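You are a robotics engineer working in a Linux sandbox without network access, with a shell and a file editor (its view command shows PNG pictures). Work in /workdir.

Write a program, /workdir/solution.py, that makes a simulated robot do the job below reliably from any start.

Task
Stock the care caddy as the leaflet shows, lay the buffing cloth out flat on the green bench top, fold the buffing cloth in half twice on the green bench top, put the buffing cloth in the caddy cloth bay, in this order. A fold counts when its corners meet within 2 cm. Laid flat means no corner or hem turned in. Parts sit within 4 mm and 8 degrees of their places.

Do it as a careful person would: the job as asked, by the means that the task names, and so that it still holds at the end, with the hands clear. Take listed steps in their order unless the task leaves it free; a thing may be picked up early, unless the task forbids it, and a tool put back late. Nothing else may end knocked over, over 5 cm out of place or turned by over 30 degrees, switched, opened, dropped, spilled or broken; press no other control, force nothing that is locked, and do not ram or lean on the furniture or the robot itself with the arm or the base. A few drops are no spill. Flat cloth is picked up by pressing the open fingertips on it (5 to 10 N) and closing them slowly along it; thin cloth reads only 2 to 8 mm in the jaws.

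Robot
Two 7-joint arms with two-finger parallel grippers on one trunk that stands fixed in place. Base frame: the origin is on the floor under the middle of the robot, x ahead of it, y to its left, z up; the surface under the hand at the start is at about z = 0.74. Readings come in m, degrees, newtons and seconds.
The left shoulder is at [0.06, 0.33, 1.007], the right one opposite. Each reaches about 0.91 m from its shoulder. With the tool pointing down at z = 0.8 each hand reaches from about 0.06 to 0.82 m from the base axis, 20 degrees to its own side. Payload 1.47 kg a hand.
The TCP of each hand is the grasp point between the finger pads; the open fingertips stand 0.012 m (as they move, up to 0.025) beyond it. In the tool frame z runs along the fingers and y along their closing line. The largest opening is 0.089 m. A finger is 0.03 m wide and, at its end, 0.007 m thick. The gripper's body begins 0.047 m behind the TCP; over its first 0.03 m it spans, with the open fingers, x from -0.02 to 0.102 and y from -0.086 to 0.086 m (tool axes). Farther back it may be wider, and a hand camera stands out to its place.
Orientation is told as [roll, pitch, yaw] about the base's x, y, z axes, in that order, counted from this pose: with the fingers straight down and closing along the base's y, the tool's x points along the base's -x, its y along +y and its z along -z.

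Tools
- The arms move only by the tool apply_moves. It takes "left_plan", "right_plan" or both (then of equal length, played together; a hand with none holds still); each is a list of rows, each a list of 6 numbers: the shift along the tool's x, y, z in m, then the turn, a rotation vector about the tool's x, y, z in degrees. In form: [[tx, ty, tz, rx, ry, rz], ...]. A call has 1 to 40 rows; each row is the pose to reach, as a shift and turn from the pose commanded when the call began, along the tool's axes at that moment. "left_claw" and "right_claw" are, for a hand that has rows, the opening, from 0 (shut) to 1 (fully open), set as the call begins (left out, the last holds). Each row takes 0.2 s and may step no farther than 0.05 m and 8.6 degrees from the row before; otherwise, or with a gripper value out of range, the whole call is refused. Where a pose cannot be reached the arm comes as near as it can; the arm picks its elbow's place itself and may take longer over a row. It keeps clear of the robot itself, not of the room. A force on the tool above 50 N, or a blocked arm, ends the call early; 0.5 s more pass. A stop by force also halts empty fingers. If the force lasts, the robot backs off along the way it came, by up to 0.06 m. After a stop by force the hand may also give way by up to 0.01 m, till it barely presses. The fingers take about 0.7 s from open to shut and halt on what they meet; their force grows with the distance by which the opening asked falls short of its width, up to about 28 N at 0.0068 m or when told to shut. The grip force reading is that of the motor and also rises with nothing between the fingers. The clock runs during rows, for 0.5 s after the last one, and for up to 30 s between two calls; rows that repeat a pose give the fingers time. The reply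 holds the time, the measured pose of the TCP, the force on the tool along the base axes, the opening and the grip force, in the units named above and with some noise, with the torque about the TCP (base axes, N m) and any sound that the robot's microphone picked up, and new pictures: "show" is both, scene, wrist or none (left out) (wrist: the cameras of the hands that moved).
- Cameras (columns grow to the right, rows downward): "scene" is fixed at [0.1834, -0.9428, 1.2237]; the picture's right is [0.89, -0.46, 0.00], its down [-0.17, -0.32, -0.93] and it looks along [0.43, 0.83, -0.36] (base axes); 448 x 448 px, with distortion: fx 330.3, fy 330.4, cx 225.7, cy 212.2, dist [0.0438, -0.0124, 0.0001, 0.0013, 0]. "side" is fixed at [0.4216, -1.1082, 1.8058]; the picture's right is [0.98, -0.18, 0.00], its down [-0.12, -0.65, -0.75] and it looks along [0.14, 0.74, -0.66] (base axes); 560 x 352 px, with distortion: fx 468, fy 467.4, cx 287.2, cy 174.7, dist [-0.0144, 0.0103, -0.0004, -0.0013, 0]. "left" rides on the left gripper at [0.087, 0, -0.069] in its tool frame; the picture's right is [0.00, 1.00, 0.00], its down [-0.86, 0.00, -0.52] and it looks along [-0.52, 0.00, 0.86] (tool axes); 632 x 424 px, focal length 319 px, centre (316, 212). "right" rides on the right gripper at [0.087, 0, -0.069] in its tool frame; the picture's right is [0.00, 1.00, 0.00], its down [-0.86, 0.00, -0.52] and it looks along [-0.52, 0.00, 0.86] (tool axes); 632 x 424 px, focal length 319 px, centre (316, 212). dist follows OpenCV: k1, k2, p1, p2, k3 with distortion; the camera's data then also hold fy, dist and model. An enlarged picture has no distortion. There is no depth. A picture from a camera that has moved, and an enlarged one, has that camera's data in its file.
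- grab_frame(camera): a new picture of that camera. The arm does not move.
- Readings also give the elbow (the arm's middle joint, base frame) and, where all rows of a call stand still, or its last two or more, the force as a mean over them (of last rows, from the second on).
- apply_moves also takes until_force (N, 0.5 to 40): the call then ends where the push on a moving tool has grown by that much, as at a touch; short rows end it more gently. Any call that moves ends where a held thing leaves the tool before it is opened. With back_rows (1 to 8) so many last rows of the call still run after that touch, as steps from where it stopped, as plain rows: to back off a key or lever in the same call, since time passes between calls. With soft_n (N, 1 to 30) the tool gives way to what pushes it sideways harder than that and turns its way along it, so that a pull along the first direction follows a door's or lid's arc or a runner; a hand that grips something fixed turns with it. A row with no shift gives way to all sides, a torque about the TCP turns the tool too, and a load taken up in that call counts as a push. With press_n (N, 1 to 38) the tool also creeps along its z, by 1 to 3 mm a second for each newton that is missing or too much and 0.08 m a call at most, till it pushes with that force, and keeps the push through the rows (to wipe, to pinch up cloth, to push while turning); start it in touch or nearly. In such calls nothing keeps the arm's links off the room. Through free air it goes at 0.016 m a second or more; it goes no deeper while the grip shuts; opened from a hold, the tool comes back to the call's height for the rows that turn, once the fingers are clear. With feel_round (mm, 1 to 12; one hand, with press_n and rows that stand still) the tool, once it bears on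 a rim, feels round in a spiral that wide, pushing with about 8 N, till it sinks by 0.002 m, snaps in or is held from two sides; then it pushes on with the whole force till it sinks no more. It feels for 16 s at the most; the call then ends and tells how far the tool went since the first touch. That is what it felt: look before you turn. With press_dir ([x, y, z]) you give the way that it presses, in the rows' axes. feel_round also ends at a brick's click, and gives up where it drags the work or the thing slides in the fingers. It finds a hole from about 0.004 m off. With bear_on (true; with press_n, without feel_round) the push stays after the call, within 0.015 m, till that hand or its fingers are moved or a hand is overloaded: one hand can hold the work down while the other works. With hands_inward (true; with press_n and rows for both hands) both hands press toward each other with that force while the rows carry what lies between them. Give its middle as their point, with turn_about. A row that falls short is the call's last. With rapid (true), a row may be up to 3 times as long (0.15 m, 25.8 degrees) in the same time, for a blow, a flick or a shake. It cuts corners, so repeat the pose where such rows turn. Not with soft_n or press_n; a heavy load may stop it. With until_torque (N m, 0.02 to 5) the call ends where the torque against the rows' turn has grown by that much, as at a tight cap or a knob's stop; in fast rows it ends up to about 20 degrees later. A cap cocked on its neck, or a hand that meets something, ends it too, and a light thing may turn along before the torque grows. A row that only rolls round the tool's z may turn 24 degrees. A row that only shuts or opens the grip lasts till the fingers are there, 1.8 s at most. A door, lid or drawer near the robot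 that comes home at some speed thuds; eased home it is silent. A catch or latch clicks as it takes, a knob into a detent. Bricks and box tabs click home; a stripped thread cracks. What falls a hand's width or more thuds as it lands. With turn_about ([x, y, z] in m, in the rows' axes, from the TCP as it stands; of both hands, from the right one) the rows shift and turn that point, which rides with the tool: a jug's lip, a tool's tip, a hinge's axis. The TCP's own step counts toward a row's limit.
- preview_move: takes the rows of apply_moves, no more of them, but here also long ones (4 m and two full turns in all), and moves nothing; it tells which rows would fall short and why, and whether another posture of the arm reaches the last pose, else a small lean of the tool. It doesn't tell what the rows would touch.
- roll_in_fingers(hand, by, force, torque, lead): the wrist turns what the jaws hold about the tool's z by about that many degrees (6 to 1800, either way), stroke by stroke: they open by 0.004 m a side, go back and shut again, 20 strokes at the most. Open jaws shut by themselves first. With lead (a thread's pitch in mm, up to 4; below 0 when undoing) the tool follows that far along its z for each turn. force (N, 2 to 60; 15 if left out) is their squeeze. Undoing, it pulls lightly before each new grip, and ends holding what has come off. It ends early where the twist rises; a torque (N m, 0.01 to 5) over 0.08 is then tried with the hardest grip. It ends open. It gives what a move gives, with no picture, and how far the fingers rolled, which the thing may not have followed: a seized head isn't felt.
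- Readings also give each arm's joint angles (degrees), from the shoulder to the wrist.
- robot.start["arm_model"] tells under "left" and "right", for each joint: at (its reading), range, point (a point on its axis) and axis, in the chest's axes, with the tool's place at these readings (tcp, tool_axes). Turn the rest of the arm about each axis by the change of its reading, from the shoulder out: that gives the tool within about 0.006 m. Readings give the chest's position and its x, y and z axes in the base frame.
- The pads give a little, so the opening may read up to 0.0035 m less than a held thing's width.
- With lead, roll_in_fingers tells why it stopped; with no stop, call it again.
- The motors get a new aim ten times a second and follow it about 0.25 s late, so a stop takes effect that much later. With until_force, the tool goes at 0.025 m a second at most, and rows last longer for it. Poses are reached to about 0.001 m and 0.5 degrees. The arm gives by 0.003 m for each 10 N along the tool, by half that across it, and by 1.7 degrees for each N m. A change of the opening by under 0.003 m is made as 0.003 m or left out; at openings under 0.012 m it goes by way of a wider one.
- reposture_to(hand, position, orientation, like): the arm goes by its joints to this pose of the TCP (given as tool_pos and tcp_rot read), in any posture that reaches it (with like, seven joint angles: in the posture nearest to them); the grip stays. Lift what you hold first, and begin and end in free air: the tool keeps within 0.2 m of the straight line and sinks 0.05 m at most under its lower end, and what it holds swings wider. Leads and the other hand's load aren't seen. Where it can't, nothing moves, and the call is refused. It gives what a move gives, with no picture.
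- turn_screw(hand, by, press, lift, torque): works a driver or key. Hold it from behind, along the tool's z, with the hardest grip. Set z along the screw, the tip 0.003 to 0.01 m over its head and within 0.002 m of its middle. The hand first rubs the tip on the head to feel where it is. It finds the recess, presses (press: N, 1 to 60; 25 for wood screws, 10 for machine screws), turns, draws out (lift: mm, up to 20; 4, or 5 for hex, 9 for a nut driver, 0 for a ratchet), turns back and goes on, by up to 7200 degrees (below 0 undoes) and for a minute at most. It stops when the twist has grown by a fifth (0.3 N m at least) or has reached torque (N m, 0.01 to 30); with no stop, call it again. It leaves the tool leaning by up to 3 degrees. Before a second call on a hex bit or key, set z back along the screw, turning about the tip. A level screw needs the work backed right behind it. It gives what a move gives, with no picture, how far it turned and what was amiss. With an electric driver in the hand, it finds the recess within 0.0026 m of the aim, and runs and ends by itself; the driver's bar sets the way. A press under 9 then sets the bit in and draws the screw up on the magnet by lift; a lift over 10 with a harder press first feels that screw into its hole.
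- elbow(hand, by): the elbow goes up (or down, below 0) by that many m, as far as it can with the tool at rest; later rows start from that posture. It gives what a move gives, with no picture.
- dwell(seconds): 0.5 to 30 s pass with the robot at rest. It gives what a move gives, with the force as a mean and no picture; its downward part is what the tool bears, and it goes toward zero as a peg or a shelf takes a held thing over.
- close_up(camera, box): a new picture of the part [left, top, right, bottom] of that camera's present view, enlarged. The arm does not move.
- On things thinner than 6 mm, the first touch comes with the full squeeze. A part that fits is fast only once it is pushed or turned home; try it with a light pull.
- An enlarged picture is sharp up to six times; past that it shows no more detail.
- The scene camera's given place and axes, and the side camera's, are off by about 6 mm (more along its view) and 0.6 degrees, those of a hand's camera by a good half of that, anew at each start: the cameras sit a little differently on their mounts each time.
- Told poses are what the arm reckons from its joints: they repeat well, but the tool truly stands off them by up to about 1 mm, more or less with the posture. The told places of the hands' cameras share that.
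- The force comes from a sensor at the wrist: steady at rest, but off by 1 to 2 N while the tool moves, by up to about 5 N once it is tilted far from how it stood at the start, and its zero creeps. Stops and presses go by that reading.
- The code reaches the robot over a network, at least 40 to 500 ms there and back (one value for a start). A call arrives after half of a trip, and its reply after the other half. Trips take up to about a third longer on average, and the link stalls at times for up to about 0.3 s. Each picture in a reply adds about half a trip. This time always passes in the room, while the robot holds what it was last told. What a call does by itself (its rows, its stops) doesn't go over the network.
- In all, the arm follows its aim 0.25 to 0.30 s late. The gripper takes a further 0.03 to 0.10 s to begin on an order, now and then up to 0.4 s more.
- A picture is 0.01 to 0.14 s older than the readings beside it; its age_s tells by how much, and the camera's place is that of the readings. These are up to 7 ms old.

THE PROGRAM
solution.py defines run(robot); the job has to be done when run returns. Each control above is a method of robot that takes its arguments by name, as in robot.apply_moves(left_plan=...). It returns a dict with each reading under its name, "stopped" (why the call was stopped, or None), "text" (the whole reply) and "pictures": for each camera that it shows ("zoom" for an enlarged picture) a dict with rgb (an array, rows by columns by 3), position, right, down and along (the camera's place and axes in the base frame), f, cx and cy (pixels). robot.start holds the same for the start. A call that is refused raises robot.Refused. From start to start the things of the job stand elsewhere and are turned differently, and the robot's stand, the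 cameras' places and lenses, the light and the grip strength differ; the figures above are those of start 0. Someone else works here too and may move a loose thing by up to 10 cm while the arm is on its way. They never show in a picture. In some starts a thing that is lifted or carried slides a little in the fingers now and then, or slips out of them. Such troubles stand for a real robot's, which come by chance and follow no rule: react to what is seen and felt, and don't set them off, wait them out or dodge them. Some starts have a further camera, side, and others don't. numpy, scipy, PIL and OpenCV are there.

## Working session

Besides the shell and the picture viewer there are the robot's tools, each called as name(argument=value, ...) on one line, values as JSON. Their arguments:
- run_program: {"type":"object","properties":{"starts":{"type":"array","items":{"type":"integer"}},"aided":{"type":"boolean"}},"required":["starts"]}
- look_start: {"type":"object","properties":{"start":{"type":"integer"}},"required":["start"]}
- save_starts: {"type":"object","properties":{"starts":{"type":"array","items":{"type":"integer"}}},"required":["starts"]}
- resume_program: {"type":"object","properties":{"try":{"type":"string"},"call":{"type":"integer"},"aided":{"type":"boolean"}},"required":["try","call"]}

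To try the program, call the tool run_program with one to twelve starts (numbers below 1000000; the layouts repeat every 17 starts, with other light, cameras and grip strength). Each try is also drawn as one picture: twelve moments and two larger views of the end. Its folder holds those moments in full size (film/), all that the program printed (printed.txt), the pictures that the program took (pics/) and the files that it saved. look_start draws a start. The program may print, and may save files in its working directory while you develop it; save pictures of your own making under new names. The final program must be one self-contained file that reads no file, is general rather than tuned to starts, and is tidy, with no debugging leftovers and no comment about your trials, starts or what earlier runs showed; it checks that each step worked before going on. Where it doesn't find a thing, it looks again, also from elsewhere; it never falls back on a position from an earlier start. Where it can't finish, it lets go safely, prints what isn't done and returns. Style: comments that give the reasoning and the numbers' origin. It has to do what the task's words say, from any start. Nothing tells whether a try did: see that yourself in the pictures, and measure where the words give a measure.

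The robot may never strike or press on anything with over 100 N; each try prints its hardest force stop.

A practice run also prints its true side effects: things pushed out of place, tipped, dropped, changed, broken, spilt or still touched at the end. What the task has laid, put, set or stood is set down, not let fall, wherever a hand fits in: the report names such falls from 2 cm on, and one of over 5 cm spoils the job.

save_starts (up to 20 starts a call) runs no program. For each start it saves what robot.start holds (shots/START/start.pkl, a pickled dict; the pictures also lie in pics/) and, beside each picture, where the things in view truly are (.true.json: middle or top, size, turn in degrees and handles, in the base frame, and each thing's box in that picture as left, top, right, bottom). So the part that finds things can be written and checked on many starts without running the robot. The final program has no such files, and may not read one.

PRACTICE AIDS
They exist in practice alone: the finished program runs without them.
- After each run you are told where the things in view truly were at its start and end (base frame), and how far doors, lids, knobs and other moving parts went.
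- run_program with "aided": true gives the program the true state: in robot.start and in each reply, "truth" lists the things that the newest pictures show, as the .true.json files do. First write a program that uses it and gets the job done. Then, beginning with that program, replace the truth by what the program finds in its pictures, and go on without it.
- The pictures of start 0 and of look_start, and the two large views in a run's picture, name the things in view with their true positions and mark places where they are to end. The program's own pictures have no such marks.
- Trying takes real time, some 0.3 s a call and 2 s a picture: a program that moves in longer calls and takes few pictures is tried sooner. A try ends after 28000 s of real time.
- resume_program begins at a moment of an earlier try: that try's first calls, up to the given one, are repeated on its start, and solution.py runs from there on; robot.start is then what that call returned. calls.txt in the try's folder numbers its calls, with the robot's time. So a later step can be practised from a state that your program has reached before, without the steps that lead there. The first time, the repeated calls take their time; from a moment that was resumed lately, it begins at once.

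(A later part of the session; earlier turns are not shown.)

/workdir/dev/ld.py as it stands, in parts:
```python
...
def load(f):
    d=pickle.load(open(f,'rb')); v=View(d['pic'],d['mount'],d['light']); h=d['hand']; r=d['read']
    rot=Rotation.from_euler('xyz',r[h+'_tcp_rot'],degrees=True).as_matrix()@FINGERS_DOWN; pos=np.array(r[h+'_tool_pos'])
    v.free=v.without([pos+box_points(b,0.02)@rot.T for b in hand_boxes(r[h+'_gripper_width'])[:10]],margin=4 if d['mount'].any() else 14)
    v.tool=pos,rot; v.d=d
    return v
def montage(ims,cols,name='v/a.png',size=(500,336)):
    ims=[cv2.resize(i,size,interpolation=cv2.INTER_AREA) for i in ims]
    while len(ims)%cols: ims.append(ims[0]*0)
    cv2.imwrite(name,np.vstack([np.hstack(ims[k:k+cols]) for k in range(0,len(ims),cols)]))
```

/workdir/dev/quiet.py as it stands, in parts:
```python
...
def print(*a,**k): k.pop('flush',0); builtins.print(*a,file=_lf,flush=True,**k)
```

```bash
cd /workdir; cat dev/e_stock.py dev/dbg.py dev/r1.py dev/quiet.py dev/ld.py
```

```text
# ---------------------------------------------------------------------------
# Stocking the caddy. The right hand does it all: only it reaches the pockets.
# ---------------------------------------------------------------------------
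class Grasp:
    """A way to hold a part: the hand turned by `yaw` about the part's axis and
    tipped by `pitch` about its closing line, which leaves the pads flat on it.
    `pos` and `rot` are the hand's pose in the part's frame."""

    PLAY = 0.011        # the jaws come down this much wider than the part

    def __init__(self, part, yaw, pitch):
        shape = part.shape
        self.part, self.yaw, self.pitch = part, yaw, pitch
        self.width = 2 * (shape.radius + np.abs(heading(yaw + 90)[:2]) @ shape.core)
        self.rot = attitude(yaw, pitch, yaw + 180)
        tip = tip_length(self.width)
        if part.upright():
            # The middle of what the pads touch lies on the part's axis, and no
            # corner of a fingertip (0.016 m from its middle) comes lower than `hold`.
            behind = min(0.02, (shape.height - part.hold) / 2)
            height = part.hold + behind * -self.rot[2, 2] + 0.016 * abs(self.rot[2, 0])
            self.pos = height * UP - (tip - behind) * self.rot[:, 2]
        else:
            # On a part that lies, the lower corner of the fingertips stops 2 mm
            # over what it lies on (a part's own x then points down).
            rise = 0.002 + 0.016 * abs(self.rot[0, 0]) - shape.radius - shape.core[0]
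            self.pos = np.array([-max(rise, -0.012), 0, 0.5 * shape.height]) - tip * self.rot[:, 2]
        self.seen = self.origin = None

    def hand_at(self, foot, axes):
        return foot + axes @ self.pos, axes @ self.rot

    def part_at(self, pos, rot):
        axes = rot @ self.rot.T
        return pos - axes @ self.pos, axes

    def correct(self, hand, part):
        """Take these poses of the hand and of the part for the grasp."""
        self.pos, self.rot = (hand[0] - part[0]) @ part[1], part[1].T @ hand[1]

    def points(self):
        """The part's surface in the tool's frame."""
        mesh = self.part.shape.mesh[:, ::4]
        mesh = np.concatenate([mesh] + [mesh[:-1] + s * np.diff(mesh, axis=0) for s in (0.25, 0.5, 0.75)])
        return (mesh.reshape(-1, 3) - self.pos) @ self.rot


class Stocker:
    ENOUGH = 0.012      # more clearance than this is no better

    def __init__(self, bench):
        self.bench, self.rig = bench, bench.rig

    def stock(self):
        """Fill the pockets in the leaflet's order. A part that slips, or that
        someone moves, is looked for and taken afresh."""
        for part in self.bench.parts:
            for _ in range(10):
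                if not part.seated:
                    self.stow(part)
            if not part.seated:
                raise Failed(f"the {part.name} is not in its pocket")

    def stow(self, part):
        """One try at a part."""
        if part.pose is None:
            self.bench.hunt(part)
        grasp = self.plan(part)
        if not self.pick(grasp):
            return
        if not (self.insert(grasp) if part.upright() else self.stand_up(grasp)):
            self.put_back(grasp)
            self.bench.hunt(part, self.rig.pose("right")[0])
        # A part may also have dropped into its pocket.
        if part.upright() and np.linalg.norm((part.pose[0] - part.seat(self.bench.caddy)[0])[:2]) < 0.03:
            self.check_seat(part)

    # -- choosing how to hold and turn --------------------------------------------
    def choose(self, part, options, opening):
        """Of (key, hand pose) options, the key of the one that is clearest of
        the neighbours and, that given, the least turn away; None if none fits."""
        points, now, rated = hand_points(opening), self.rig.pose("right")[1], []
        for key, pose in options:
            room = min(self.bench.clearance(points, [pose], part), self.ENOUGH)
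            rated.append((room - 0.0006 * np.linalg.norm(rotvec(now.T @ pose[1])), room, key, pose))
        for _, room, key, (pos, rot) in sorted(rated, key=lambda r: -r[0]):
            if room > 0.0015 and self.rig.fits("right", [(pos, rot), (pos + 0.04 * UP, rot)]):
                return key
        return None

    def goal(self, grasp):
        """Where the part is to go, as a pose: into its pocket, turned in any way
        that fits; a fallen part is first stood on a free spot of the bench."""
        part, caddy = grasp.part, self.bench.caddy
        if part.upright():
            foot, axes = part.seat(caddy)
            poses = [(foot, axes @ turn(UP, a)) for a in np.radians(np.arange(0, 360, 10 if part.round else 180))]
        else:
            spots = self.bench.free_spots(part)
            poses = [(foot, turn(UP, a)) for foot in spots for a in np.radians(np.arange(0, 360, 20))]
        return self.choose(part, [(pose, grasp.hand_at(*pose)) for pose in poses], grasp.width + 0.007)

    def plan(self, part):
        """A grasp that fits both where the part is and where it is to go."""
        if part.upright():
            yaws = range(0, 360, 10 if part.round else 90)
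            choices = [[(yaw, pitch) for yaw in yaws for pitch in {size, -size}] for size in (0, 12, 24, 36)]
        else:
            # Half of the quarter turn is taken before it, half after.
            choices = [[(0, size), (180, -size)] for size in (55, 65, 45, 75, 90)]
        for choice in choices:
            grasps = [Grasp(part, *angles) for angles in choice]
            for width in sorted({round(g.width, 4) for g in grasps}):
                options = [(g, g.hand_at(*part.pose)) for g in grasps if round(g.width, 4) == width]
                for _ in range(2):
                    grasp = self.choose(part, options, width + Grasp.PLAY)
                    if grasp is not None and self.goal(grasp) is not None:
                        return grasp
                    options = [option for option in options if option[0] is not grasp]
        raise Failed(f"the hand cannot get at the {part.name}")

    # -- picking ----------------------------------------------------------------
    def over(self, pose, height=HOVER):
        pose = at(pose[0], max(height, pose[0][2] + 0.03)), pose[1]
        return self.bench.leant("right", *pose) or pose

    def pick(self, grasp):
        """Take the part. False if it is not where it was, or the way is not clear any more."""
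        bench, rig, part = self.bench, self.rig, grasp.part
        opening, before = grasp.width + Grasp.PLAY, part.pose
        bench.travel("right", self.over(grasp.hand_at(*before)), grip=opening, hold=1)
        if part not in bench.note_parts(hand_view(rig, "right"), [p for p in bench.parts if not p.seated]):
            bench.hunt(part)
            return False
        if part.pose[1][:, 0] @ before[1][:, 0] < -0.7:      # the eraser looks alike from both ends
            part.pose = part.pose[0], turn(UP, np.pi) @ part.pose[1]
        pos, rot = grasp.hand_at(*part.pose)
        if (np.linalg.norm(part.pose[0] - before[0]) > 0.012 or np.abs(part.pose[1] - before[1]).max() > 0.3
                or bench.clearance(hand_points(opening), [(pos, rot)], part) < 0.0012):
            return False
        # Quickly to just over the part, then slowly enough to stop at a touch.
        top = max(body[:, 2].max() for body in part.shape.bodies(*part.pose))
        above = at(pos, top + tip_length(opening) + 0.012), rot
        rig.play({"right": [self.over((pos, rot), rig.pose("right")[0][2]), above]})
        stopped = rig.go("right", pos, rot, step=0.01, until_force=5)["stopped"]
        view = hand_view(rig, "right")
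        pose, agreed = part.refine(view, view.free, part.pose, 0.005)
        self.debug0(locals())
        if not stopped and agreed > 0.3 and np.linalg.norm(pose[0] - part.pose[0]) < 0.003:
            rig.grip("right", 0.0)
            if abs(rig.opening("right") - grasp.width + 0.0015) < 0.004:
                self.note_grasp(grasp, (pose[0] + part.pose[0]) / 2)
                return True
            rig.grip("right", opening)
        rig.go("right", *above)
        return False

    def note_grasp(self, grasp, foot):
        """Record how the part sits in the jaws, which have drawn it to their middle."""
        pos, rot = grasp.origin = self.rig.pose("right")
        closing, axes = rot[:, 1], grasp.part.pose[1]
        if not (grasp.part.round and grasp.part.upright()):
            axes = turn(UP, np.radians(bearing(closing) - bearing(axes @ grasp.rot[:, 1]))) @ axes
        foot = foot + at(closing, 0) * ((pos - foot) @ closing)
        grasp.correct((pos, rot), (foot, axes))
        grasp.part.pose = foot, axes
        grasp.seen = self.in_hand(grasp, hand_view(self.rig, "right"))[0]

    def in_hand(self, grasp, view):
        """Fit how the held part lies against the grasp: how far it has slid toward
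        its foot, turned between the pads (radians times 0.03 m) and stands off
        their middle. Also gives the share of fitting edges, and the pose for such values."""
        pos, rot = self.rig.pose("right")
        foot, axes = grasp.part_at(pos, rot)
        pivot = pos + (tip_length(grasp.width) - 0.012) * rot[:, 2]
        down = -axes[:, 2] if grasp.part.upright() else rot[:, 2]
        shape = grasp.part.shape

        def pose_of(values):
            tipped = turn(rot[:, 1], values[1] / 0.03)
            return pivot + tipped @ (foot + values[0] * down - pivot) + values[2] * rot[:, 1], tipped @ axes

        slides, arcs = np.arange(-0.004, 0.024, 0.0007), 0.03 * np.radians([0, -2, 2, -5, 5, -9, 9, -14, 14])
        values = [shape.contrast(view, *pose_of([0, arc, 0]), np.outer(slides, down), view.free) for arc in arcs]
        k, i = np.unravel_index(np.argmax(values - 0.004 * np.abs(np.sign(arcs))[:, None]), np.shape(values))
        values, agreed = shape.fit(view, pose_of, [slides[i], arcs[k], 0], view.free, reaches=(4, 2), prior=300)
        return values, agreed, pose_of

    def holds(self, grasp):
        """Whether the part is still held well enough; the grasp is brought up to date."""
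        rig, part = self.rig, grasp.part
        if abs(rig.opening("right") - grasp.width + 0.0015) > 0.004:
            return False
        self.view = hand_view(rig, "right")
        values, agreed, pose_of = self.in_hand(grasp, self.view)
        slid, turned = (values - grasp.seen)[:2]
        self.debug(locals())
        if agreed < 0.35 or slid > 0.012 or abs(turned) > 0.03 * np.radians(8):
            return False
        # Under 1 mm and 1.5 degrees, the fit's own scatter is more than what it finds.
        if abs(slid) < 0.001 and abs(turned) < 0.03 * np.radians(1.5):
            slid = turned = 0.0
        part.pose = pose_of([slid, turned, values[2]])
        grasp.correct(rig.pose("right"), part.pose)
        return True

    # -- carrying and putting down ------------------------------------------------
    def carry(self, grasp, goal):
        """Take the part to that pose, as low as the other things allow: it falls less if it slips."""
        bench, rig = self.bench, self.rig
        start, end = rig.pose("right"), grasp.hand_at(*goal)
        points = np.vstack([hand_points(grasp.width, 0.016), grasp.points()])
        needed = min(0.8 * bench.clearance(points, [end], grasp.part), self.ENOUGH)
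        for raised in np.arange(0.006, 0.15, 0.012):
            path = [bench.leant("right", at(start[0], max(start[0][2], end[0][2] + raised)), start[1]),
                    bench.leant("right", end[0] + raised * UP, end[1]), end]
            spin = None if None in path else rig.way("right", path[1:], path[0])
            if spin is not None:
                rows = rig.rows({"right": path[0]}, {"right": path[1:2]}, 0.008, 4.0, {"right": spin})["right"]
                if bench.clearance(points, rows, grasp.part) >= min(needed, 0.8 * bench.clearance(points, path[:1], grasp.part)):
                    return not (rig.go("right", *path[0], step=0.02)["stopped"]
                                or rig.play({"right": path[1:]}, step=0.03, hold=1)["stopped"])
        return False

    def insert(self, grasp):
        """Carry the part to its pocket and lower it in. False if it is still in the hand, or lost."""
        bench, rig, part = self.bench, self.rig, grasp.part
        goal = self.goal(grasp)
        if goal is None or not self.carry(grasp, (at(goal[0], Caddy.TOP + 0.012), goal[1])) or not self.holds(grasp):
            return False
        # Pocket and part are seen in one picture, so the errors of the arm and of the camera's mount drop out.
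        if not bench.recheck_caddy(self.view):
            return False
        seat, axes = part.seat(bench.caddy)[0], goal[1]
        if not part.round:
            axes = bench.caddy.axes() @ turn(UP, np.pi * (axes[:, 0] @ bench.caddy.axes()[:, 0] < 0))
        rig.go("right", *grasp.hand_at(at(seat, Caddy.TOP + 0.005), axes), step=0.02)
        sunk = self.lower(grasp, grasp.hand_at(at(seat, Caddy.TOP + 0.004), axes))
        if sunk < 0.004:
            down = (-UP @ rig.pose("right")[1]).tolist()
            rig.call("apply_moves", right_plan=[[0.0] * 6] * 2, press_n=5, press_dir=down, feel_round=4)
            pos, rot = rig.pose("right")
            sunk = self.lower(grasp, (pos + 0.001 * UP, rot))
        self.debug2(locals())
        if sunk < 0.006 or rig.opening("right") < grasp.width - 0.006:
            return False
        self.release(grasp, grasp.width + 0.007)
        part.pose = seat, axes
        return True

    def lower(self, grasp, start):
        """From that pose straight down to a touch; gives how deep the part is then in its pocket."""
        foot = grasp.part_at(*start)[0]
        end = start[0] - (foot[2] - Caddy.TOP + grasp.part.depth + 0.003) * UP, start[1]
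        self.rig.play({"right": [start, end]}, step=0.005, until_force=4)
        return Caddy.TOP - grasp.part_at(*self.rig.pose("right"))[0][2]

    def stand_up(self, grasp):
        """Turn a fallen part upright in the air and stand it on the bench."""
        rig, part = self.rig, grasp.part
        goal = self.goal(grasp)
        if goal is None:
            return False
        end = grasp.hand_at(*goal)
        high = HOVER + 0.06
        path = [(at(rig.pose("right")[0], high), rig.pose("right")[1]), (at(end[0], high), end[1]),
                (end[0] + 0.02 * UP, end[1])]
        if rig.way("right", path[1:], path[0]) is None:
            return False
        if rig.go("right", *path[0], step=0.025)["stopped"] or rig.play({"right": path[1:]}, step=0.025)["stopped"]:
            return False
        rig.go("right", end[0] - 0.005 * UP, end[1], step=0.005, until_force=4)
        self.release(grasp, grasp.width + 0.014)
        part.pose = goal
        return True

    def release(self, grasp, opening):
        """Open, and draw the hand straight up off the part."""
        self.rig.grip("right", opening)
        pos, rot = self.rig.pose("right")
        self.rig.play({"right": [(pos + 0.04 * UP, rot), self.over((pos, rot), HOVER + 0.015)]}, hold=1)

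    def put_back(self, grasp):
        """Set whatever is still in the jaws down where the part came from. It
        may hang far lower than it was taken, so the hand feels its way down."""
        rig = self.rig
        if rig.opening("right") > 0.005:
            pos, rot = rig.pose("right")
            if np.linalg.norm((pos - grasp.origin[0])[:2]) > 0.005:
                high = HOVER + 0.07
                rig.go("right", *self.over((pos, rot), high), step=0.025)
                rig.play({"right": [self.over(grasp.origin, high),
                                    (grasp.origin[0] + 0.06 * UP, grasp.origin[1])]}, step=0.025)
            rig.go("right", *grasp.origin, step=0.01, until_force=4)
        self.release(grasp, grasp.width + Grasp.PLAY)
        grasp.part.pose = None

    def check_seat(self, part):
        """Look whether the part stands in its pocket; if not, find where it is."""
        bench, rig = self.bench, self.rig
        seat = part.seat(bench.caddy)
        for yaw in (None, 200, 100, 290):
            if yaw is not None:
                bench.travel("right", self.over((seat[0], attitude(yaw)), HOVER + 0.015), hold=1)
            part.pose = seat
            if bench.shows_seated(hand_view(rig, "right"), part):
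                part.seated = True
                return
        bench.hunt(part)


# ======================= DEBUG =======================
import time,pickle,traceback
np.set_printoptions(precision=1,suppress=True,linewidth=170)
_Rig=Rig
class Rig(_Rig):
    def __init__(s,robot):
        super().__init__(robot); s.truth={}; s.t0=time.time(); s.n=0; s.note(robot.start); s.tag=''; s.log=[]
    def note(s,r):
        for t in r.get('truth') or []: s.truth[t['name']]=t
    def call(s,name,**a):
        r=super().call(name,**a); s.note(r); s.n+=1
        for l in r['text'].split('\n'):
            if not l.startswith(('left_','right_','clock','chest','stops so far','taken','left joints allow','right joints allow')) and 'times; it has' not in l and 'as much as was asked' not in l and l.strip(): s.log.append(f'{s.n} {l}'); QUIET and any(q in l for q in QUIET) or print('   !',s.n,l[:160])
        return r
    def say(s,tag,h):
        r=s.now
        print(f"#{s.n} {tag} t={r['clock']} rt={time.time()-s.t0:.0f} {h[0]} p={r[h+'_tool_pos']} F={r[h+'_wrist_force']} w={r[h+'_gripper_width']} g={r[h+'_finger_force']} sw={np.degrees(Chain.swivel(s.chain[h].forward(s.joints(h))[2])):.0f}",flush=True)
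    def cloth(s):
        t=s.truth['buffing cloth']; print('  cloth',t['own_corners'],t['lies_open'],t['top_z']); return np.array(t['own_corners'])
    def play(s,paths,**k):
        try: return super().play(paths,**k)
        except Failed:
            for h in paths:
                q=s.joints(h)
                for p,r in s.rows({h:s.pose(h)},{h:paths[h]},0.04,10.)[h]:
                    q2=s.chain[h].solve(q,p,r)
                    if q2 is None or s.slack(h,q2)<0 or s.room(h,q2)<0.008:
                        print('   WHY',h,(p*1000).round(),np.degrees(q).round(),None if q2 is None else (round(s.slack(h,q2),2),round(s.room(h,q2),3))); break
                    q=q2
            raise
QUIET=[]
_hand_view=hand_view
def hand_view(rig,hand,reply=None):
    reply=reply or rig.call('grab_frame',camera=hand)
    v=_hand_view(rig,hand,reply); v.n=rig.n
    import sys
    pickle.dump(dict(pic=reply['pictures'][hand],hand=hand,mount=rig.mount[hand],light=rig.light[hand],read={k:x for k,x in rig.now.items() if k not in('pictures','text')},truth=dict(rig.truth),who=sys._getframe(1).f_code.co_name),open(f'p{rig.n:03d}{hand[0]}.pkl','wb'))
    return v
def _tr(s,g):
    t=s.rig.truth.get(g.part.name)
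    if not t: return ''
    f,a=g.part_at(*s.rig.pose('right')); return (np.array(t['centre'])-f-a[:,2]*g.part.shape.height/2)@s.rig.pose('right')[1]*1e3,t['tilt']
def _d0(s,L):
    g=L['grasp']; print(f"#{s.rig.n} {g.part.key} up={g.part.upright()} yaw{g.yaw} p{g.pitch} sure={g.part.sure:.2f} low",(L['pose'][0]-g.part.pose[0])@L['rot']*1e3,round(L['agreed'],2),L['stopped'] or '')
def _d(s,L):
    g=L['grasp']; print(f"     held w={s.rig.opening('right')} seen",g.seen*1e3,'now',L['values']*1e3,round(L['agreed'],2),'true',*_tr(s,g))
def _d2(s,L):
    g=L['grasp']; f=g.part_at(*s.rig.pose('right'))[0]; print('     in:',(f-L['seat'])*1e3,'misfit',round(s.bench.misfit,2),'t',s.rig.now['clock'])
Stocker.debug=_d; Stocker.debug2=_d2; Stocker.debug0=_d0
def run(robot):
    b=Bench(robot)
    try:
        b.look_round(); print('cad',b.caddy.pose*[1e3,1e3,57.3],round(b.caddy.misfit,2),[p.key for p in b.parts if p.pose is None])
        Stocker(b).stock()
    except Exception: print(traceback.format_exc()[-600:])
    print('rt',round(time.time()-b.rig.t0),b.rig.now['clock'],[p.key for p in b.parts if not p.seated])
# all prints go to a file, not to the reply
import builtins
_lf=open('log.txt','w')
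def print(*a,**k): k.pop('flush',0); builtins.print(*a,file=_lf,flush=True,**k)
import sys,pickle,glob,json,time
exec(''.join(open(f'/workdir/dev/{n}.py').read() for n in ('a_motion','b_view','c_find')))
np.set_printoptions(precision=2,suppress=True,linewidth=170)
class FakeRobot: pass
def shot(s):
    d=pickle.load(open(f'/workdir/shots/{s}/start.pkl','rb')); T={}
    for f in glob.glob(f'/workdir/shots/{s}/pics/*.true.json'):
        for t in json.load(open(f))['things']: T[t['name']]=t
    r=FakeRobot(); r.start=d; g=Rig(r)
    return g,[hand_view(g,h,d) for h in HANDS],T
def load(f):
    d=pickle.load(open(f,'rb')); v=View(d['pic'],d['mount'],d['light']); h=d['hand']; r=d['read']
    rot=Rotation.from_euler('xyz',r[h+'_tcp_rot'],degrees=True).as_matrix()@FINGERS_DOWN; pos=np.array(r[h+'_tool_pos'])
    v.free=v.without([pos+box_points(b,0.02)@rot.T for b in hand_boxes(r[h+'_gripper_width'])[:10]],margin=4 if d['mount'].any() else 14)
    v.tool=pos,rot; v.d=d
    return v
def montage(ims,cols,name='v/a.png',size=(500,336)):
    ims=[cv2.resize(i,size,interpolation=cv2.INTER_AREA) for i in ims]
    while len(ims)%cols: ims.append(ims[0]*0)
    cv2.imwrite(name,np.vstack([np.hstack(ims[k:k+cols]) for k in range(0,len(ims),cols)]))
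```

```bash
cd /workdir; for s in 0 1 2 3; do echo == $s; cat runs/014_start$s/log.txt | cut -c1-220 | head -70; done
```

```text
== 0
cad [ 532.2 -203.3   -0.2] 0.06 []
#18 polish up=True yaw180 p0 sure=0.72 low [0.4 0.3 0. ] 0.77 
     held w=0.0379 seen [3.  2.8 0.3] now [4.  2.8 0.3] 0.39 true [ 0.3 -0.4  0.8] 0
     in: [-0.1  0.  21.4] misfit 0.04 t 53.4
#38 polish up=True yaw180 p0 sure=0.81 low [0.6 0.3 0. ] 0.74 
     held w=0.0379 seen [ 0.1 -0.1  0.9] now [2.9 2.8 0. ] 0.46 true [-0.2 -0.1 -0.6] 0
     in: [ 0.   0.9 21.9] misfit 0.01 t 92.8
#57 polish up=True yaw180 p0 sure=0.81 low [0.6 0.1 0. ] 0.69 
     held w=0.0379 seen [1.2 1.  0.6] now [2.4 2.5 0.5] 0.39 true [-0.4  0.7  0.3] 0
     in: [ 0.5  0.5 20.4] misfit 0.08 t 131.3
#76 polish up=True yaw180 p0 sure=0.76 low [0.4 0.2 0. ] 0.74 
     held w=0.0379 seen [-0.1 -0.1  1. ] now [0.1 2.3 0.2] 0.47 true [-0.4 -0.4 -0.7] 0
     in: [ 0.9  0.1 20.5] misfit 0.09 t 169.9
#95 polish up=True yaw180 p0 sure=0.78 low [0.1 0.3 0. ] 0.68 
     held w=0.0379 seen [-0.3 -0.2  0.9] now [-0.6  2.1  0.9] 0.4 true [-0.   0.   0.2] 0
   ! 103 the right tool went since the first touch: [0.003, 0.0004, -0.0228]
   ! 103 stopped in row 2 (right hand): it sank and bears again, or is held from two sides; the commanded pose is now the measured one
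     in: [ 3.6 -0.5  2.1] misfit 0.09 t 218.8
     seat polish [-3.6 -0.5  0. ] 0.73 0.82
     seat polish [-3.2 -0.6  0. ] 0.81 0.87
     seat polish [-2.6 -0.   0. ] 0.67 0.93
#116 oil up=True yaw110 p-12 sure=0.71 low [-0.5 -0.1  0.1] 0.85 
     held w=0.0295 seen [-0.5 -0.1  0.6] now [-1.4 -0.5  0.4] 0.58 true [-0.4 -1.  -0. ] 0
     in: [ 0.5 -0.  -0.1] misfit 0.09 t 255.3
     seat oil [-0.8 -1.5  0. ] 0.74 0.97
#131 paste up=True yaw220 p0 sure=0.55 low [-0.3 -0.4  0. ] 0.66 
#143 paste up=True yaw180 p0 sure=0.53 low [ 0.1 -0.9  0. ] 0.61 
#155 paste up=True yaw180 p0 sure=0.56 low [-0.7 -1.2  0. ] 0.66 
#167 paste up=True yaw180 p0 sure=0.56 low [-0.4 -0.5  0. ] 0.69 
   WHY right [ 525. -331.  823.] [   9.   11.   -9.  129.    2.   40. -140.] (np.float64(-0.0), np.float64(0.243))
1])) or not self.holds(grasp):
                           ~~~~~~~~~~^^^^^^^^^^^^^^^^^^^^^^^^^^^^^^^^^^^^^^^^^^^^^^^^^^
  File "solution.py", line 1457, in carry
    or rig.play({"right": path[1:]}, step=0.03, hold=1)["stopped"])
       ~~~~~~~~^^^^^^^^^^^^^^^^^^^^^^^^^^^^^^^^^^^^^^^^
  File "solution.py", line 1567, in play
    try: return super().play(paths,**k)
                ~~~~~~~~~~~~^^^^^^^^^^^
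  File "solution.py", line 315, in play
    raise Failed(f"the {h} arm has no clear way to {np.round(paths[h][-1][0], 3)}")
<run_path>.Failed: the right arm has no clear way to [ 0.5 -0.3  0.8]

rt 277 329.1 ['paste', 'strings', 'eraser', 'brush']
== 1
cad [ 632.3 -202.5   -0.4] 0.07 []
#18 polish up=True yaw180 p0 sure=0.65 low [ 0.4 -0.3  0. ] 0.81 
     held w=0.0372 seen [0.6 0.3 0.7] now [0.2 0.  0.8] 0.87 true [-0.2  0.3 -0.3] 0
     in: [ 0.2 -0.6 -0. ] misfit 0.04 t 53.7
     seat polish [-0.1 -1.   0. ] 0.75 0.92
#33 oil up=True yaw180 p0 sure=0.76 low [-0.3 -0.2  0. ] 0.79 
     held w=0.0293 seen [13.5 -3.2  0.6] now [ 0.1  0.1 -0.1] 0.85 true [ 0.8 -0.   0.3] 0
     in: [-0.4 -0.3 14.7] misfit 0.07 t 78.9
     seat oil [-2.4 -4.8  0. ] 0.81 0.95
     seat oil [-2.2 -4.4  0. ] 0.69 0.96
     seat oil [-2.6 -3.9  0. ] 0.69 0.97
     seat oil [-2.4 -4.6  0. ] 0.79 0.91
Traceback (most recent call last):
  File "solution.py", line 1604, in run
    Stocker(b).stock()
    ~~~~~~~~~~~~~~~~^^
  File "solution.py", line 1297, in stock
    raise Failed(f"the {part.name} is not in its pocket")
<run_path>.Failed: the lemon oil bottle is not in its pocket

rt 259 302.1 ['oil', 'paste', 'strings', 'eraser', 'brush']
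== 2
cad [ 582.  -201.1   -0.2] 0.07 []
#17 polish up=True yaw180 p0 sure=0.47 low [0.3 0.4 0. ] 0.7 
     held w=0.0379 seen [-0.  -0.1 -0.5] now [ 0.3  0.1 -0.7] 0.72 true [0.6 0.  0.3] 0
     in: [ 0.8 -0.2  0.4] misfit 0.07 t 42.8
     seat polish [ 0.5 -0.3  0. ] 0.76 0.93
#32 oil up=True yaw180 p0 sure=0.49 low [-0.3  0.3  0. ] 0.76 
     held w=0.03 seen [-0.   0.1 -0.2] now [ 0.6  0.4 -0.5] 0.73 true [ 0.7  0.4 -0.5] 0
     in: [-0.2 -0.2  0.2] misfit 0.06 t 63.8
     seat oil [-0.2  0.8  0. ] 0.72 0.96
#47 paste up=True yaw240 p0 sure=0.58 low [-0.3  0.5  0. ] 0.54 
     held w=0.0475 seen [-0.3  1.2 -0.8] now [ 0.5  1.6 -0.3] 0.8 true [ 0.8  0.1 -0. ] 0
     in: [-0.6 -0.4  0.2] misfit 0.07 t 82.0
     seat paste [-1.6  0.3  0. ] 0.68 0.97
#62 strings up=True yaw320 p0 sure=0.54 low [ 0.2 -0.2  0. ] 0.69 
     held w=0.0216 seen [ 0.3 -0.2  0.5] now [ 1.6  0.5 -0.3] 0.81 true [-0.2 -0.3  1. ] 0
   ! 70 the right tool went since the first touch: [-0.0016, 0.0031, -0.0002]
     in: [-1.3  2.9 -0.1] misfit 0.12 t 120.1
     seat strings [-1.1  3.2  0. ] 0.63 0.85
     seat strings [-1.5  3.4  0. ] 0.76 0.92
     seat strings [-2.   3.4  0. ] 0.6 0.82
     seat strings [-1.2  2.9  0. ] 0.7 0.95
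Traceback (most recent call last):
  File "solution.py", line 1604, in run
    Stocker(b).stock()
    ~~~~~~~~~~~~~~~~^^
  File "solution.py", line 1295, in stock
    self.stow(part)
    ~~~~~~~~~^^^^^^
  File "solution.py", line 1311, in stow
    self.check_seat(part)
    ~~~~~~~~~~~~~~~^^^^^^
  File "solution.py", line 1544, in check_seat
    bench.hunt(part)
    ~~~~~~~~~~^^^^^^
  File "solution.py", line 1187, in hunt
    raise Failed(f"the {part.name} is not to be seen")
<run_path>.Failed: the string cleaner stick is not to be seen

rt 174 182.8 ['strings', 'eraser', 'brush']
== 3
cad [ 532.4 -201.8    0.1] 0.05 ['polish']
#33 polish up=True yaw100 p0 sure=0.58 low [ 0.3 -0.1  0. ] 0.66 
     held w=0.0372 seen [ 0.1  0.  -0.6] now [-0.2 -0.1 -0.6] 0.8 true [0.6 0.3 0.2] 0
     in: [ 0.  -0.   0.2] misfit 0.06 t 97.7
     seat polish [0.2 0.  0. ] 0.85 0.92
#48 oil up=True yaw100 p0 sure=0.89 low [-0.6 -0.3  0. ] 0.92 
     held w=0.0299 seen [-0.6 -0.  -0.9] now [-0.8  0.  -1. ] 0.9 true [ 0.6  0.3 -0.4] 0
     in: [ 0.3  0.5 -0.1] misfit 0.12 t 122.4
     seat oil [-0.3  0.4  0. ] 0.88 0.98
#66 paste up=True yaw100 p0 sure=0.84 low [-0.8 -0.1  0. ] 0.58 
#78 paste up=True yaw180 p0 sure=0.42 low [-0.6  0.   0. ] 0.72 
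     held w=0.0476 seen [0.2 0.9 0.3] now [11.6  4.3 -0.7] 0.69 true [-0.5  0.6 -0. ] 0
     in: [-0.2  0.4 -2.2] misfit 0.11 t 174.9
     seat paste [-0.2  1.7  0. ] 0.68 0.95
   WHY right [ 480. -329.  980.] [  -2.   -7.    3.  126.   -1.   59. -139.] (np.float64(-0.01), np.float64(0.252))
aring(-end[1][:, 0])), **options)
    ~~~~~~^^^^^^^^^^^^^^^^^^^^^^^^^^^^^^^^^^^^^^^^^^^^^^^^^^^^^^^^
  File "solution.py", line 335, in go
    return self.play({hand: [(np.asarray(pos, float), rot)]}, **options)
           ~~~~~~~~~^^^^^^^^^^^^^^^^^^^^^^^^^^^^^^^^^^^^^^^^^^^^^^^^^^^^
  File "solution.py", line 1567, in play
    try: return super().play(paths,**k)
                ~~~~~~~~~~~~^^^^^^^^^^^
  File "solution.py", line 315, in play
    raise Failed(f"the {h} arm has no clear way to {np.round(paths[h][-1][0], 3)}")
<run_path>.Failed: the right arm has no clear way to [ 0.5 -0.3  1. ]

rt 147 178.2 ['strings', 'eraser', 'brush']
```

```bash
cd /workdir; for s in 5 6 7 8; do echo == $s; cat runs/014_start$s/log.txt | cut -c1-220 | head -70; done
```

```text
== 5
cad [ 532.5 -152.4  359.8] 0.1 ['polish']
#18 polish up=True yaw180 p0 sure=0.54 low [0.4 0.2 0. ] 0.68 
     held w=0.038 seen [0.6 0.1 0.7] now [0.3 0.2 0.4] 0.77 true [0.1 0.4 0. ] 0
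     in: [-0.2 -0.4  0.3] misfit 0.07 t 46.4
     seat polish [-1.  -0.5  0. ] 0.74 0.92
#34 oil up=True yaw180 p0 sure=0.49 low [-0.2 -0.2  0. ] 0.62 
     held w=0.0288 seen [-0.   0.1  0.5] now [ 0.4  0.3 -0. ] 0.73 true [ 0.9 -0.4  0.3] 1
     in: [ 0.6 -0.2  0.4] misfit 0.14 t 67.5
     seat oil [-0.  -0.6  0. ] 0.64 0.7
#49 paste up=True yaw230 p0 sure=0.56 low [-0.2  0.   0. ] 0.63 
     held w=0.0471 seen [ 0.   1.  -0.1] now [ 2.6  1.8 -0.6] 0.78 true [ 1.6 -0.1  1.9] 1
     in: [ 0.8 -0.9  0.2] misfit 0.14 t 86.1
     seat paste [ 0.2 -0.8  0. ] 0.75 0.95
#64 strings up=True yaw320 p0 sure=0.53 low [ 0.6 -0.2  0. ] 0.68 
     held w=0.0216 seen [ 0.4  0.1 -0.2] now [ 0.8  0.5 -0.9] 0.76 true [ 0.4 -0.9  0.4] 0
     in: [-0.4  0.6 -0. ] misfit 0.1 t 104.9
     seat strings [-0.5  0.8  0. ] 0.54 0.72
#79 eraser up=True yaw90 p0 sure=0.72 low [ 0.1 -0.2  0. ] 0.63 
     held w=0.0191 seen [ 8.9 -5.8  0.6] now [ 2.8 -2.3 -0.3] 0.57 true [ 1.  -0.4 -0.1] 0
   ! 87 the right tool went since the first touch: [0.0005, 0.0006, -0.008]
   ! 87 stopped in row 2 (right hand): it sank and bears again, or is held from two sides; the commanded pose is now the measured one
     in: [1.5 1.5 8.5] misfit 0.08 t 129.1
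Traceback (most recent call last):
  File "solution.py", line 1604, in run
    Stocker(b).stock()
    ~~~~~~~~~~~~~~~~^^
  File "solution.py", line 1295, in stock
    self.stow(part)
    ~~~~~~~~~^^^^^^
  File "solution.py", line 1303, in stow
    grasp = self.plan(part)
  File "solution.py", line 1355, in plan
    raise Failed(f"the hand cannot get at the {part.name}")
<run_path>.Failed: the hand cannot get at the fret eraser

rt 148 144.2 ['eraser', 'brush']
== 6
cad [ 633.7 -202.2   -0.1] 0.06 []
#18 polish up=True yaw180 p0 sure=0.65 low [ 0.3 -0.2  0. ] 0.85 
     held w=0.0363 seen [0.2 0.  0.2] now [0.2 0.2 0. ] 0.83 true [-1.6  0.2  0.2] 0
     in: [ 0.3 -0.5  0.1] misfit 0.05 t 49.0
     seat polish [ 0.1 -0.8  0. ] 0.81 0.92
#33 oil up=True yaw180 p0 sure=0.67 low [0.4 0.  0. ] 0.71 
     held w=0.0293 seen [-0.   0.1  0.1] now [-0.4  0.1  0.3] 0.83 true [-0.1 -1.2  0.3] 0
     in: [ 0.7 -0.3  0.4] misfit 0.08 t 71.9
     seat oil [ 0.8 -1.   0. ] 0.78 0.95
#48 paste up=True yaw280 p0 sure=0.79 low [-0.9  0.3  0. ] 0.55 
     held w=0.0473 seen [-0.5  1.6  0.8] now [-0.   1.4  0.8] 0.78 true [ 0.6 -0.4 -0.1] 0
     in: [ 0.  -0.4  0.1] misfit 0.08 t 96.0
     seat paste [ 0.8 -0.4  0. ] 0.63 0.87
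#63 strings up=True yaw210 p0 sure=0.66 low [-0.2 -0.1  0. ] 0.82 
     held w=0.0216 seen [-0.2  0.1  0.7] now [-0.   0.4  0.5] 0.88 true [-0.9 -0.2 -0. ] 0
     in: [-0.6 -1.   0. ] misfit 0.14 t 117.4
     seat strings [-0.7 -0.6  0. ] 0.79 0.95
#78 eraser up=True yaw90 p0 sure=0.66 low [ 0.3 -0.1  0. ] 0.56 
     held w=0.0191 seen [11.5 -8.2 -0.6] now [ 3.5 -4.2 -0.6] 0.9 true [-0.6  0.8  0.3] 0
   ! 86 the right tool went since the first touch: [0.0018, -0.0009, -0.0075]
   ! 86 stopped in row 2 (right hand): it sank and bears again, or is held from two sides; the commanded pose is now the measured one
     in: [ 2.2 -1.7 10.9] misfit 0.52 t 144.5
Traceback (most recent call last):
  File "solution.py", line 1604, in run
    Stocker(b).stock()
    ~~~~~~~~~~~~~~~~^^
  File "solution.py", line 1295, in stock
    self.stow(part)
    ~~~~~~~~~^^^^^^
  File "solution.py", line 1303, in stow
    grasp = self.plan(part)
  File "solution.py", line 1355, in plan
    raise Failed(f"the hand cannot get at the {part.name}")
<run_path>.Failed: the hand cannot get at the fret eraser

rt 156 158.7 ['eraser', 'brush']
== 7
cad [ 531.7 -101.6    0.1] 0.1 ['oil']
#17 polish up=True yaw180 p0 sure=0.53 low [ 0.2 -0.8  0. ] 0.75 
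     held w=0.0374 seen [ 0.3 -0.   0. ] now [ 0.3  0.2 -0.3] 0.69 true [-0.1  0.1  0.4] 0
     in: [0.6 0.3 0.3] misfit 0.12 t 50.2
     seat polish [ 0.3 -0.5  0. ] 0.61 0.92
#32 oil up=True yaw180 p0 sure=0.63 low [-0.2 -1.   0. ] 0.66 
     held w=0.0292 seen [0.1 0.1 0.1] now [ 0.7  0.4 -0.6] 0.82 true [ 0.8 -0.3 -0.1] 0
     in: [0.2 0.3 0. ] misfit 0.06 t 75.8
     seat oil [0.5 0.2 0. ] 0.7 0.86
#47 paste up=True yaw240 p0 sure=0.58 low [ 0.1 -0.2  0. ] 0.61 
     held w=0.0481 seen [ 0.5  0.9 -0.6] now [ 0.9  1.5 -0. ] 0.82 true [ 1.  -0.7 -0.1] 0
     in: [ 0.6  0.4 -0.1] misfit 0.13 t 102.0
     seat paste [-0.1  0.   0. ] 0.67 0.95
#62 strings up=True yaw310 p12 sure=0.45 low [0.6 0.4 0.1] 0.55 
     held w=0.0215 seen [ 0.8 -0.   0.5] now [0.1 0.3 0.1] 0.72 true [-1.3  0.1  0.2] 1
     in: [-0.3  0.8 -0. ] misfit 0.16 t 126.8
     seat strings [-0.7  0.5  0. ] 0.62 0.79
#77 eraser up=True yaw180 p0 sure=0.61 low [ 0.1 -0.5  0. ] 0.47 
     held w=0.0481 seen [ 1.2 -0.1  1.1] now [ 8.8 -5.1 -0.3] 0.66 true [-0.3  0.4  0.6] 0
#98 eraser up=True yaw180 p0 sure=0.53 low [ 0.5 -0.5  0. ] 0.39 
     held w=0.0481 seen [ 1.6 -0.4  1.1] now [ 9.1  2.5 -0.3] 0.41 true [0.6 0.1 0. ] 0
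     in: [0.  0.1 5.4] misfit 0.13 t 191.1
     seat eraser [ 2.7 -0.8  0. ] 0.67 0.99
#113 brush up=True yaw180 p0 sure=0.61 low [-0.  0.  0.] 0.58 
     held w=0.0178 seen [ 0.1  0.  -0.2] now [ 0.5  0.3 -0. ] 0.71 true [ 0.9  0.7 -0.4] 0
     in: [0.7 0.3 0.1] misfit 0.14 t 215.5
     seat brush [ 0.6 -0.3  0. ] 0.58 0.0
     seat brush [ 0.4 -0.   0. ] 0.59 0.0
     seat brush [0.6 0.2 0. ] 0.7 0.0
     seat brush [ 0.6 -0.5  0. ] 0.65 0.0
Traceback (most recent call last):
  File "solution.py", line 1604, in run
    Stocker(b).stock()
    ~~~~~~~~~~~~~~~~^^
  File "solution.py", line 1295, in stock
    self.stow(part)
    ~~~~~~~~~^^^^^^
  File "solution.py", line 1311, in stow
    self.check_seat(part)
    ~~~~~~~~~~~~~~~^^^^^^
  File "solution.py", line 1544, in check_seat
    bench.hunt(part)
    ~~~~~~~~~~^^^^^^
  File "solution.py", line 1187, in hunt
    raise Failed(f"the {part.name} is not to be seen")
<run_path>.Failed: the dusting brush is not to be seen

rt 237 283.8 ['brush']
== 8
cad [ 580.6 -151.7  359.9] 0.05 []
#18 polish up=True yaw180 p0 sure=0.76 low [ 0.4 -0.2  0. ] 0.8 
     held w=0.0373 seen [-0.  -0.1 -0.6] now [-0.3 -0.2 -0.6] 0.69 true [ 1.3 -0.7 -0.4] 0
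     in: [-0.  -0.3  0. ] misfit 0.07 t 44.9
     seat polish [-0.3 -0.7  0. ] 0.86 0.91
#33 oil up=True yaw180 p0 sure=0.76 low [-0.1 -0.4  0. ] 0.77 
     held w=0.0292 seen [ 0.3  0.  -0.6] now [18.2 -3.4  0.2] 0.47 true [ 2.   0.5 -0.2] 0
#50 oil up=True yaw180 p0 sure=0.78 low [ 0.1 -0.2  0. ] 0.83 
     held w=0.0292 seen [-0.1 -0.  -1. ] now [ 3.6  3.2 -0.7] 0.51 true [ 2.   0.1 -0.2] 0
     in: [-0.5 -0.1 21. ] misfit 0.02 t 92.2
#69 oil up=True yaw180 p0 sure=0.75 low [-0.4 -0.1  0. ] 0.84 
     held w=0.0292 seen [24.7 -3.5 -0.3] now [23.3 -4.4 -0.2] 0.37 true [ 1.4  0.6 -0.3] 1
   ! 77 the right tool went since the first touch: [-0.0009, -0.0011, -0.0234]
   ! 77 stopped in row 2 (right hand): it sank and bears again, or is held from two sides; the commanded pose is now the measured one
     in: [-0.4 -1.6  1.4] misfit 0.04 t 128.7
     seat oil [0.6 0.6 0. ] 0.78 0.79
#86 paste up=True yaw240 p0 sure=0.66 low [-0.4 -0.   0. ] 0.76 
   ! 90 stopped in row 6 (right hand): the held thing left the tool; the commanded pose is now the measured one
#101 paste up=True yaw180 p0 sure=0.67 low [-0.4 -0.4  0. ] 0.75 
     held w=0.0481 seen [-0.5  1.  -0.7] now [ 3.1  1.4 -0.3] 0.58 true [ 1.4  0.4 -0.4] 0
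     in: [ 0.7 -1.1 -2.3] misfit 0.1 t 170.9
     seat paste [-0.3  1.2  0. ] 0.6 0.94
Traceback (most recent call last):
  File "solution.py", line 1604, in run
    Stocker(b).stock()
    ~~~~~~~~~~~~~~~~^^
  File "solution.py", line 1295, in stock
    self.stow(part)
    ~~~~~~~~~^^^^^^
  File "solution.py", line 1303, in stow
    grasp = self.plan(part)
  File "solution.py", line 1355, in plan
    raise Failed(f"the hand cannot get at the {part.name}")
<run_path>.Failed: the hand cannot get at the string cleaner stick

rt 171 180.7 ['strings', 'eraser', 'brush']
```

```bash
cd /workdir; cat dev/t_ih.py; cat > dev/t_who.py <<'E'
import sys,pickle,glob
for f in sorted(glob.glob(f'/workdir/runs/{sys.argv[1]}/p*.pkl')):
    print(f[-8:-4],pickle.load(open(f,'rb'))['who'],end='; ')
print()
E
for s in 0 1 5 7 8; do python3 dev/t_who.py 014_start$s; done; du -sh runs; df -h /workdir | tail -1
```

```text
exec(open('dev/ld.py').read())
parts={p.name:p for p in sum(leaflet_steps(),[])}
out=[]
for f in sorted(glob.glob(f'runs/{sys.argv[1]}/p*.pkl')):
    v=load(f)
    if v.d['who']=='insert': out.append((255*(v.rgb[:,:,::-1]/255.)**0.7).astype(np.uint8))
montage(out,3,size=(632,424))
000l __init__; 000r __init__; 006r look_from; 008r look_from; 010r look_from; 013r look_from; 015r pick; 018r pick; 020r note_grasp; 023r holds; 033r look_from; 035r pick; 038r pick; 040r note_grasp; 043r holds; 052r look_from; 054r pick; 057r pick; 059r note_grasp; 062r holds; 071r look_from; 073r pick; 076r pick; 078r note_grasp; 081r holds; 090r look_from; 092r pick; 095r pick; 097r note_grasp; 100r holds; 107r check_seat; 109r check_seat; 111r check_seat; 113r pick; 116r pick; 118r note_grasp; 121r holds; 126r check_seat; 128r pick; 131r pick; 133r note_grasp; 138r look_from; 140r pick; 143r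 pick; 145r note_grasp; 150r look_from; 152r pick; 155r pick; 157r note_grasp; 162r look_from; 164r pick; 167r pick; 169r note_grasp; 
000l __init__; 000r __init__; 006r look_from; 008r look_from; 010r look_from; 013r look_from; 015r pick; 018r pick; 020r note_grasp; 023r holds; 028r check_seat; 030r pick; 033r pick; 035r note_grasp; 038r holds; 043r check_seat; 045r check_seat; 047r check_seat; 049r check_seat; 051r look_from; 053r look_from; 055r look_from; 057r look_from; 059r pick; 061r look_from; 063r look_from; 065r look_from; 068r look_from; 070r pick; 072r look_from; 074r look_from; 076r look_from; 078r look_from; 080r pick; 082r look_from; 084r look_from; 086r look_from; 088r look_from; 090r pick; 092r look_from; 094r look_from; 096r look_from; 099r look_from; 101r pick; 103r look_from; 105r look_from; 107r look_from; 109r look_from; 111r pick; 113r look_from; 115r look_from; 117r look_from; 119r look_from; 121r pick; 123r look_from; 125r look_from; 127r look_from; 130r look_from; 132r pick; 134r look_from; 136r look_from; 138r look_from; 140r look_from; 142r pick; 144r look_from; 146r look_from; 148r look_from; 150r look_from; 
000l __init__; 000r __init__; 005r look_from; 007r look_from; 009r look_from; 011r look_from; 013r look_from; 015r pick; 018r pick; 020r note_grasp; 023r holds; 028r check_seat; 031r pick; 034r pick; 036r note_grasp; 039r holds; 044r check_seat; 046r pick; 049r pick; 051r note_grasp; 054r holds; 059r check_seat; 061r pick; 064r pick; 066r note_grasp; 069r holds; 074r check_seat; 076r pick; 079r pick; 081r note_grasp; 084r holds; 095r look_from; 
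000l __init__; 000r __init__; 006r look_from; 008r look_from; 010r look_from; 012r look_from; 014r pick; 017r pick; 019r note_grasp; 022r holds; 027r check_seat; 029r pick; 032r pick; 034r note_grasp; 037r holds; 042r check_seat; 044r pick; 047r pick; 049r note_grasp; 052r holds; 057r check_seat; 059r pick; 062r pick; 064r note_grasp; 067r holds; 072r check_seat; 074r pick; 077r pick; 079r note_grasp; 082r holds; 089r look_from; 091r pick; 093r look_from; 095r pick; 098r pick; 100r note_grasp; 103r holds; 108r check_seat; 110r pick; 113r pick; 115r note_grasp; 118r holds; 123r check_seat; 125r check_seat; 127r check_seat; 129r check_seat; 131r look_from; 133r look_from; 135r look_from; 138r look_from; 141r look_from; 143r look_from; 145r look_from; 148r look_from; 150r look_from; 152r look_from; 154r look_from; 156r look_from; 
000l __init__; 000r __init__; 006r look_from; 008r look_from; 010r look_from; 013r look_from; 015r pick; 018r pick; 020r note_grasp; 023r holds; 028r check_seat; 030r pick; 033r pick; 035r note_grasp; 038r holds; 045r look_from; 047r pick; 050r pick; 052r note_grasp; 055r holds; 064r look_from; 066r pick; 069r pick; 071r note_grasp; 074r holds; 081r check_seat; 083r pick; 086r pick; 088r note_grasp; 094r look_from; 096r look_from; 098r pick; 101r pick; 103r note_grasp; 106r holds; 111r check_seat; 113r pick; 115r look_from; 
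783M	runs
/dev/vda        252G  2.3G   79G   3% /
```

```bash
cd /workdir; cat > dev/t_s.py <<'E'
exec(open('/workdir/dev/ld.py').read())
out=[]
for a in sys.argv[2:]:
    v=load(f'/workdir/runs/{a}.pkl'); im=np.ascontiguousarray((255*(v.rgb[:,:,::-1]/255.)**0.75).astype(np.uint8))
    cv2.putText(im,a,(5,18),0,0.6,(0,255,255),2); out.append(im)
c=int(sys.argv[1]); montage(out,c,size=(632,424) if c<=2 else (474,318))
E
python3 dev/t_s.py 4 014_start0/p020r 014_start0/p023r 014_start1/p035r 014_start1/p038r 014_start5/p081r 014_start5/p084r 014_start7/p079r 014_start7/p082r 014_start8/p035r 014_start8/p038r 014_start7/p123r 014_start0/p133r
```

```text
(no output)
```

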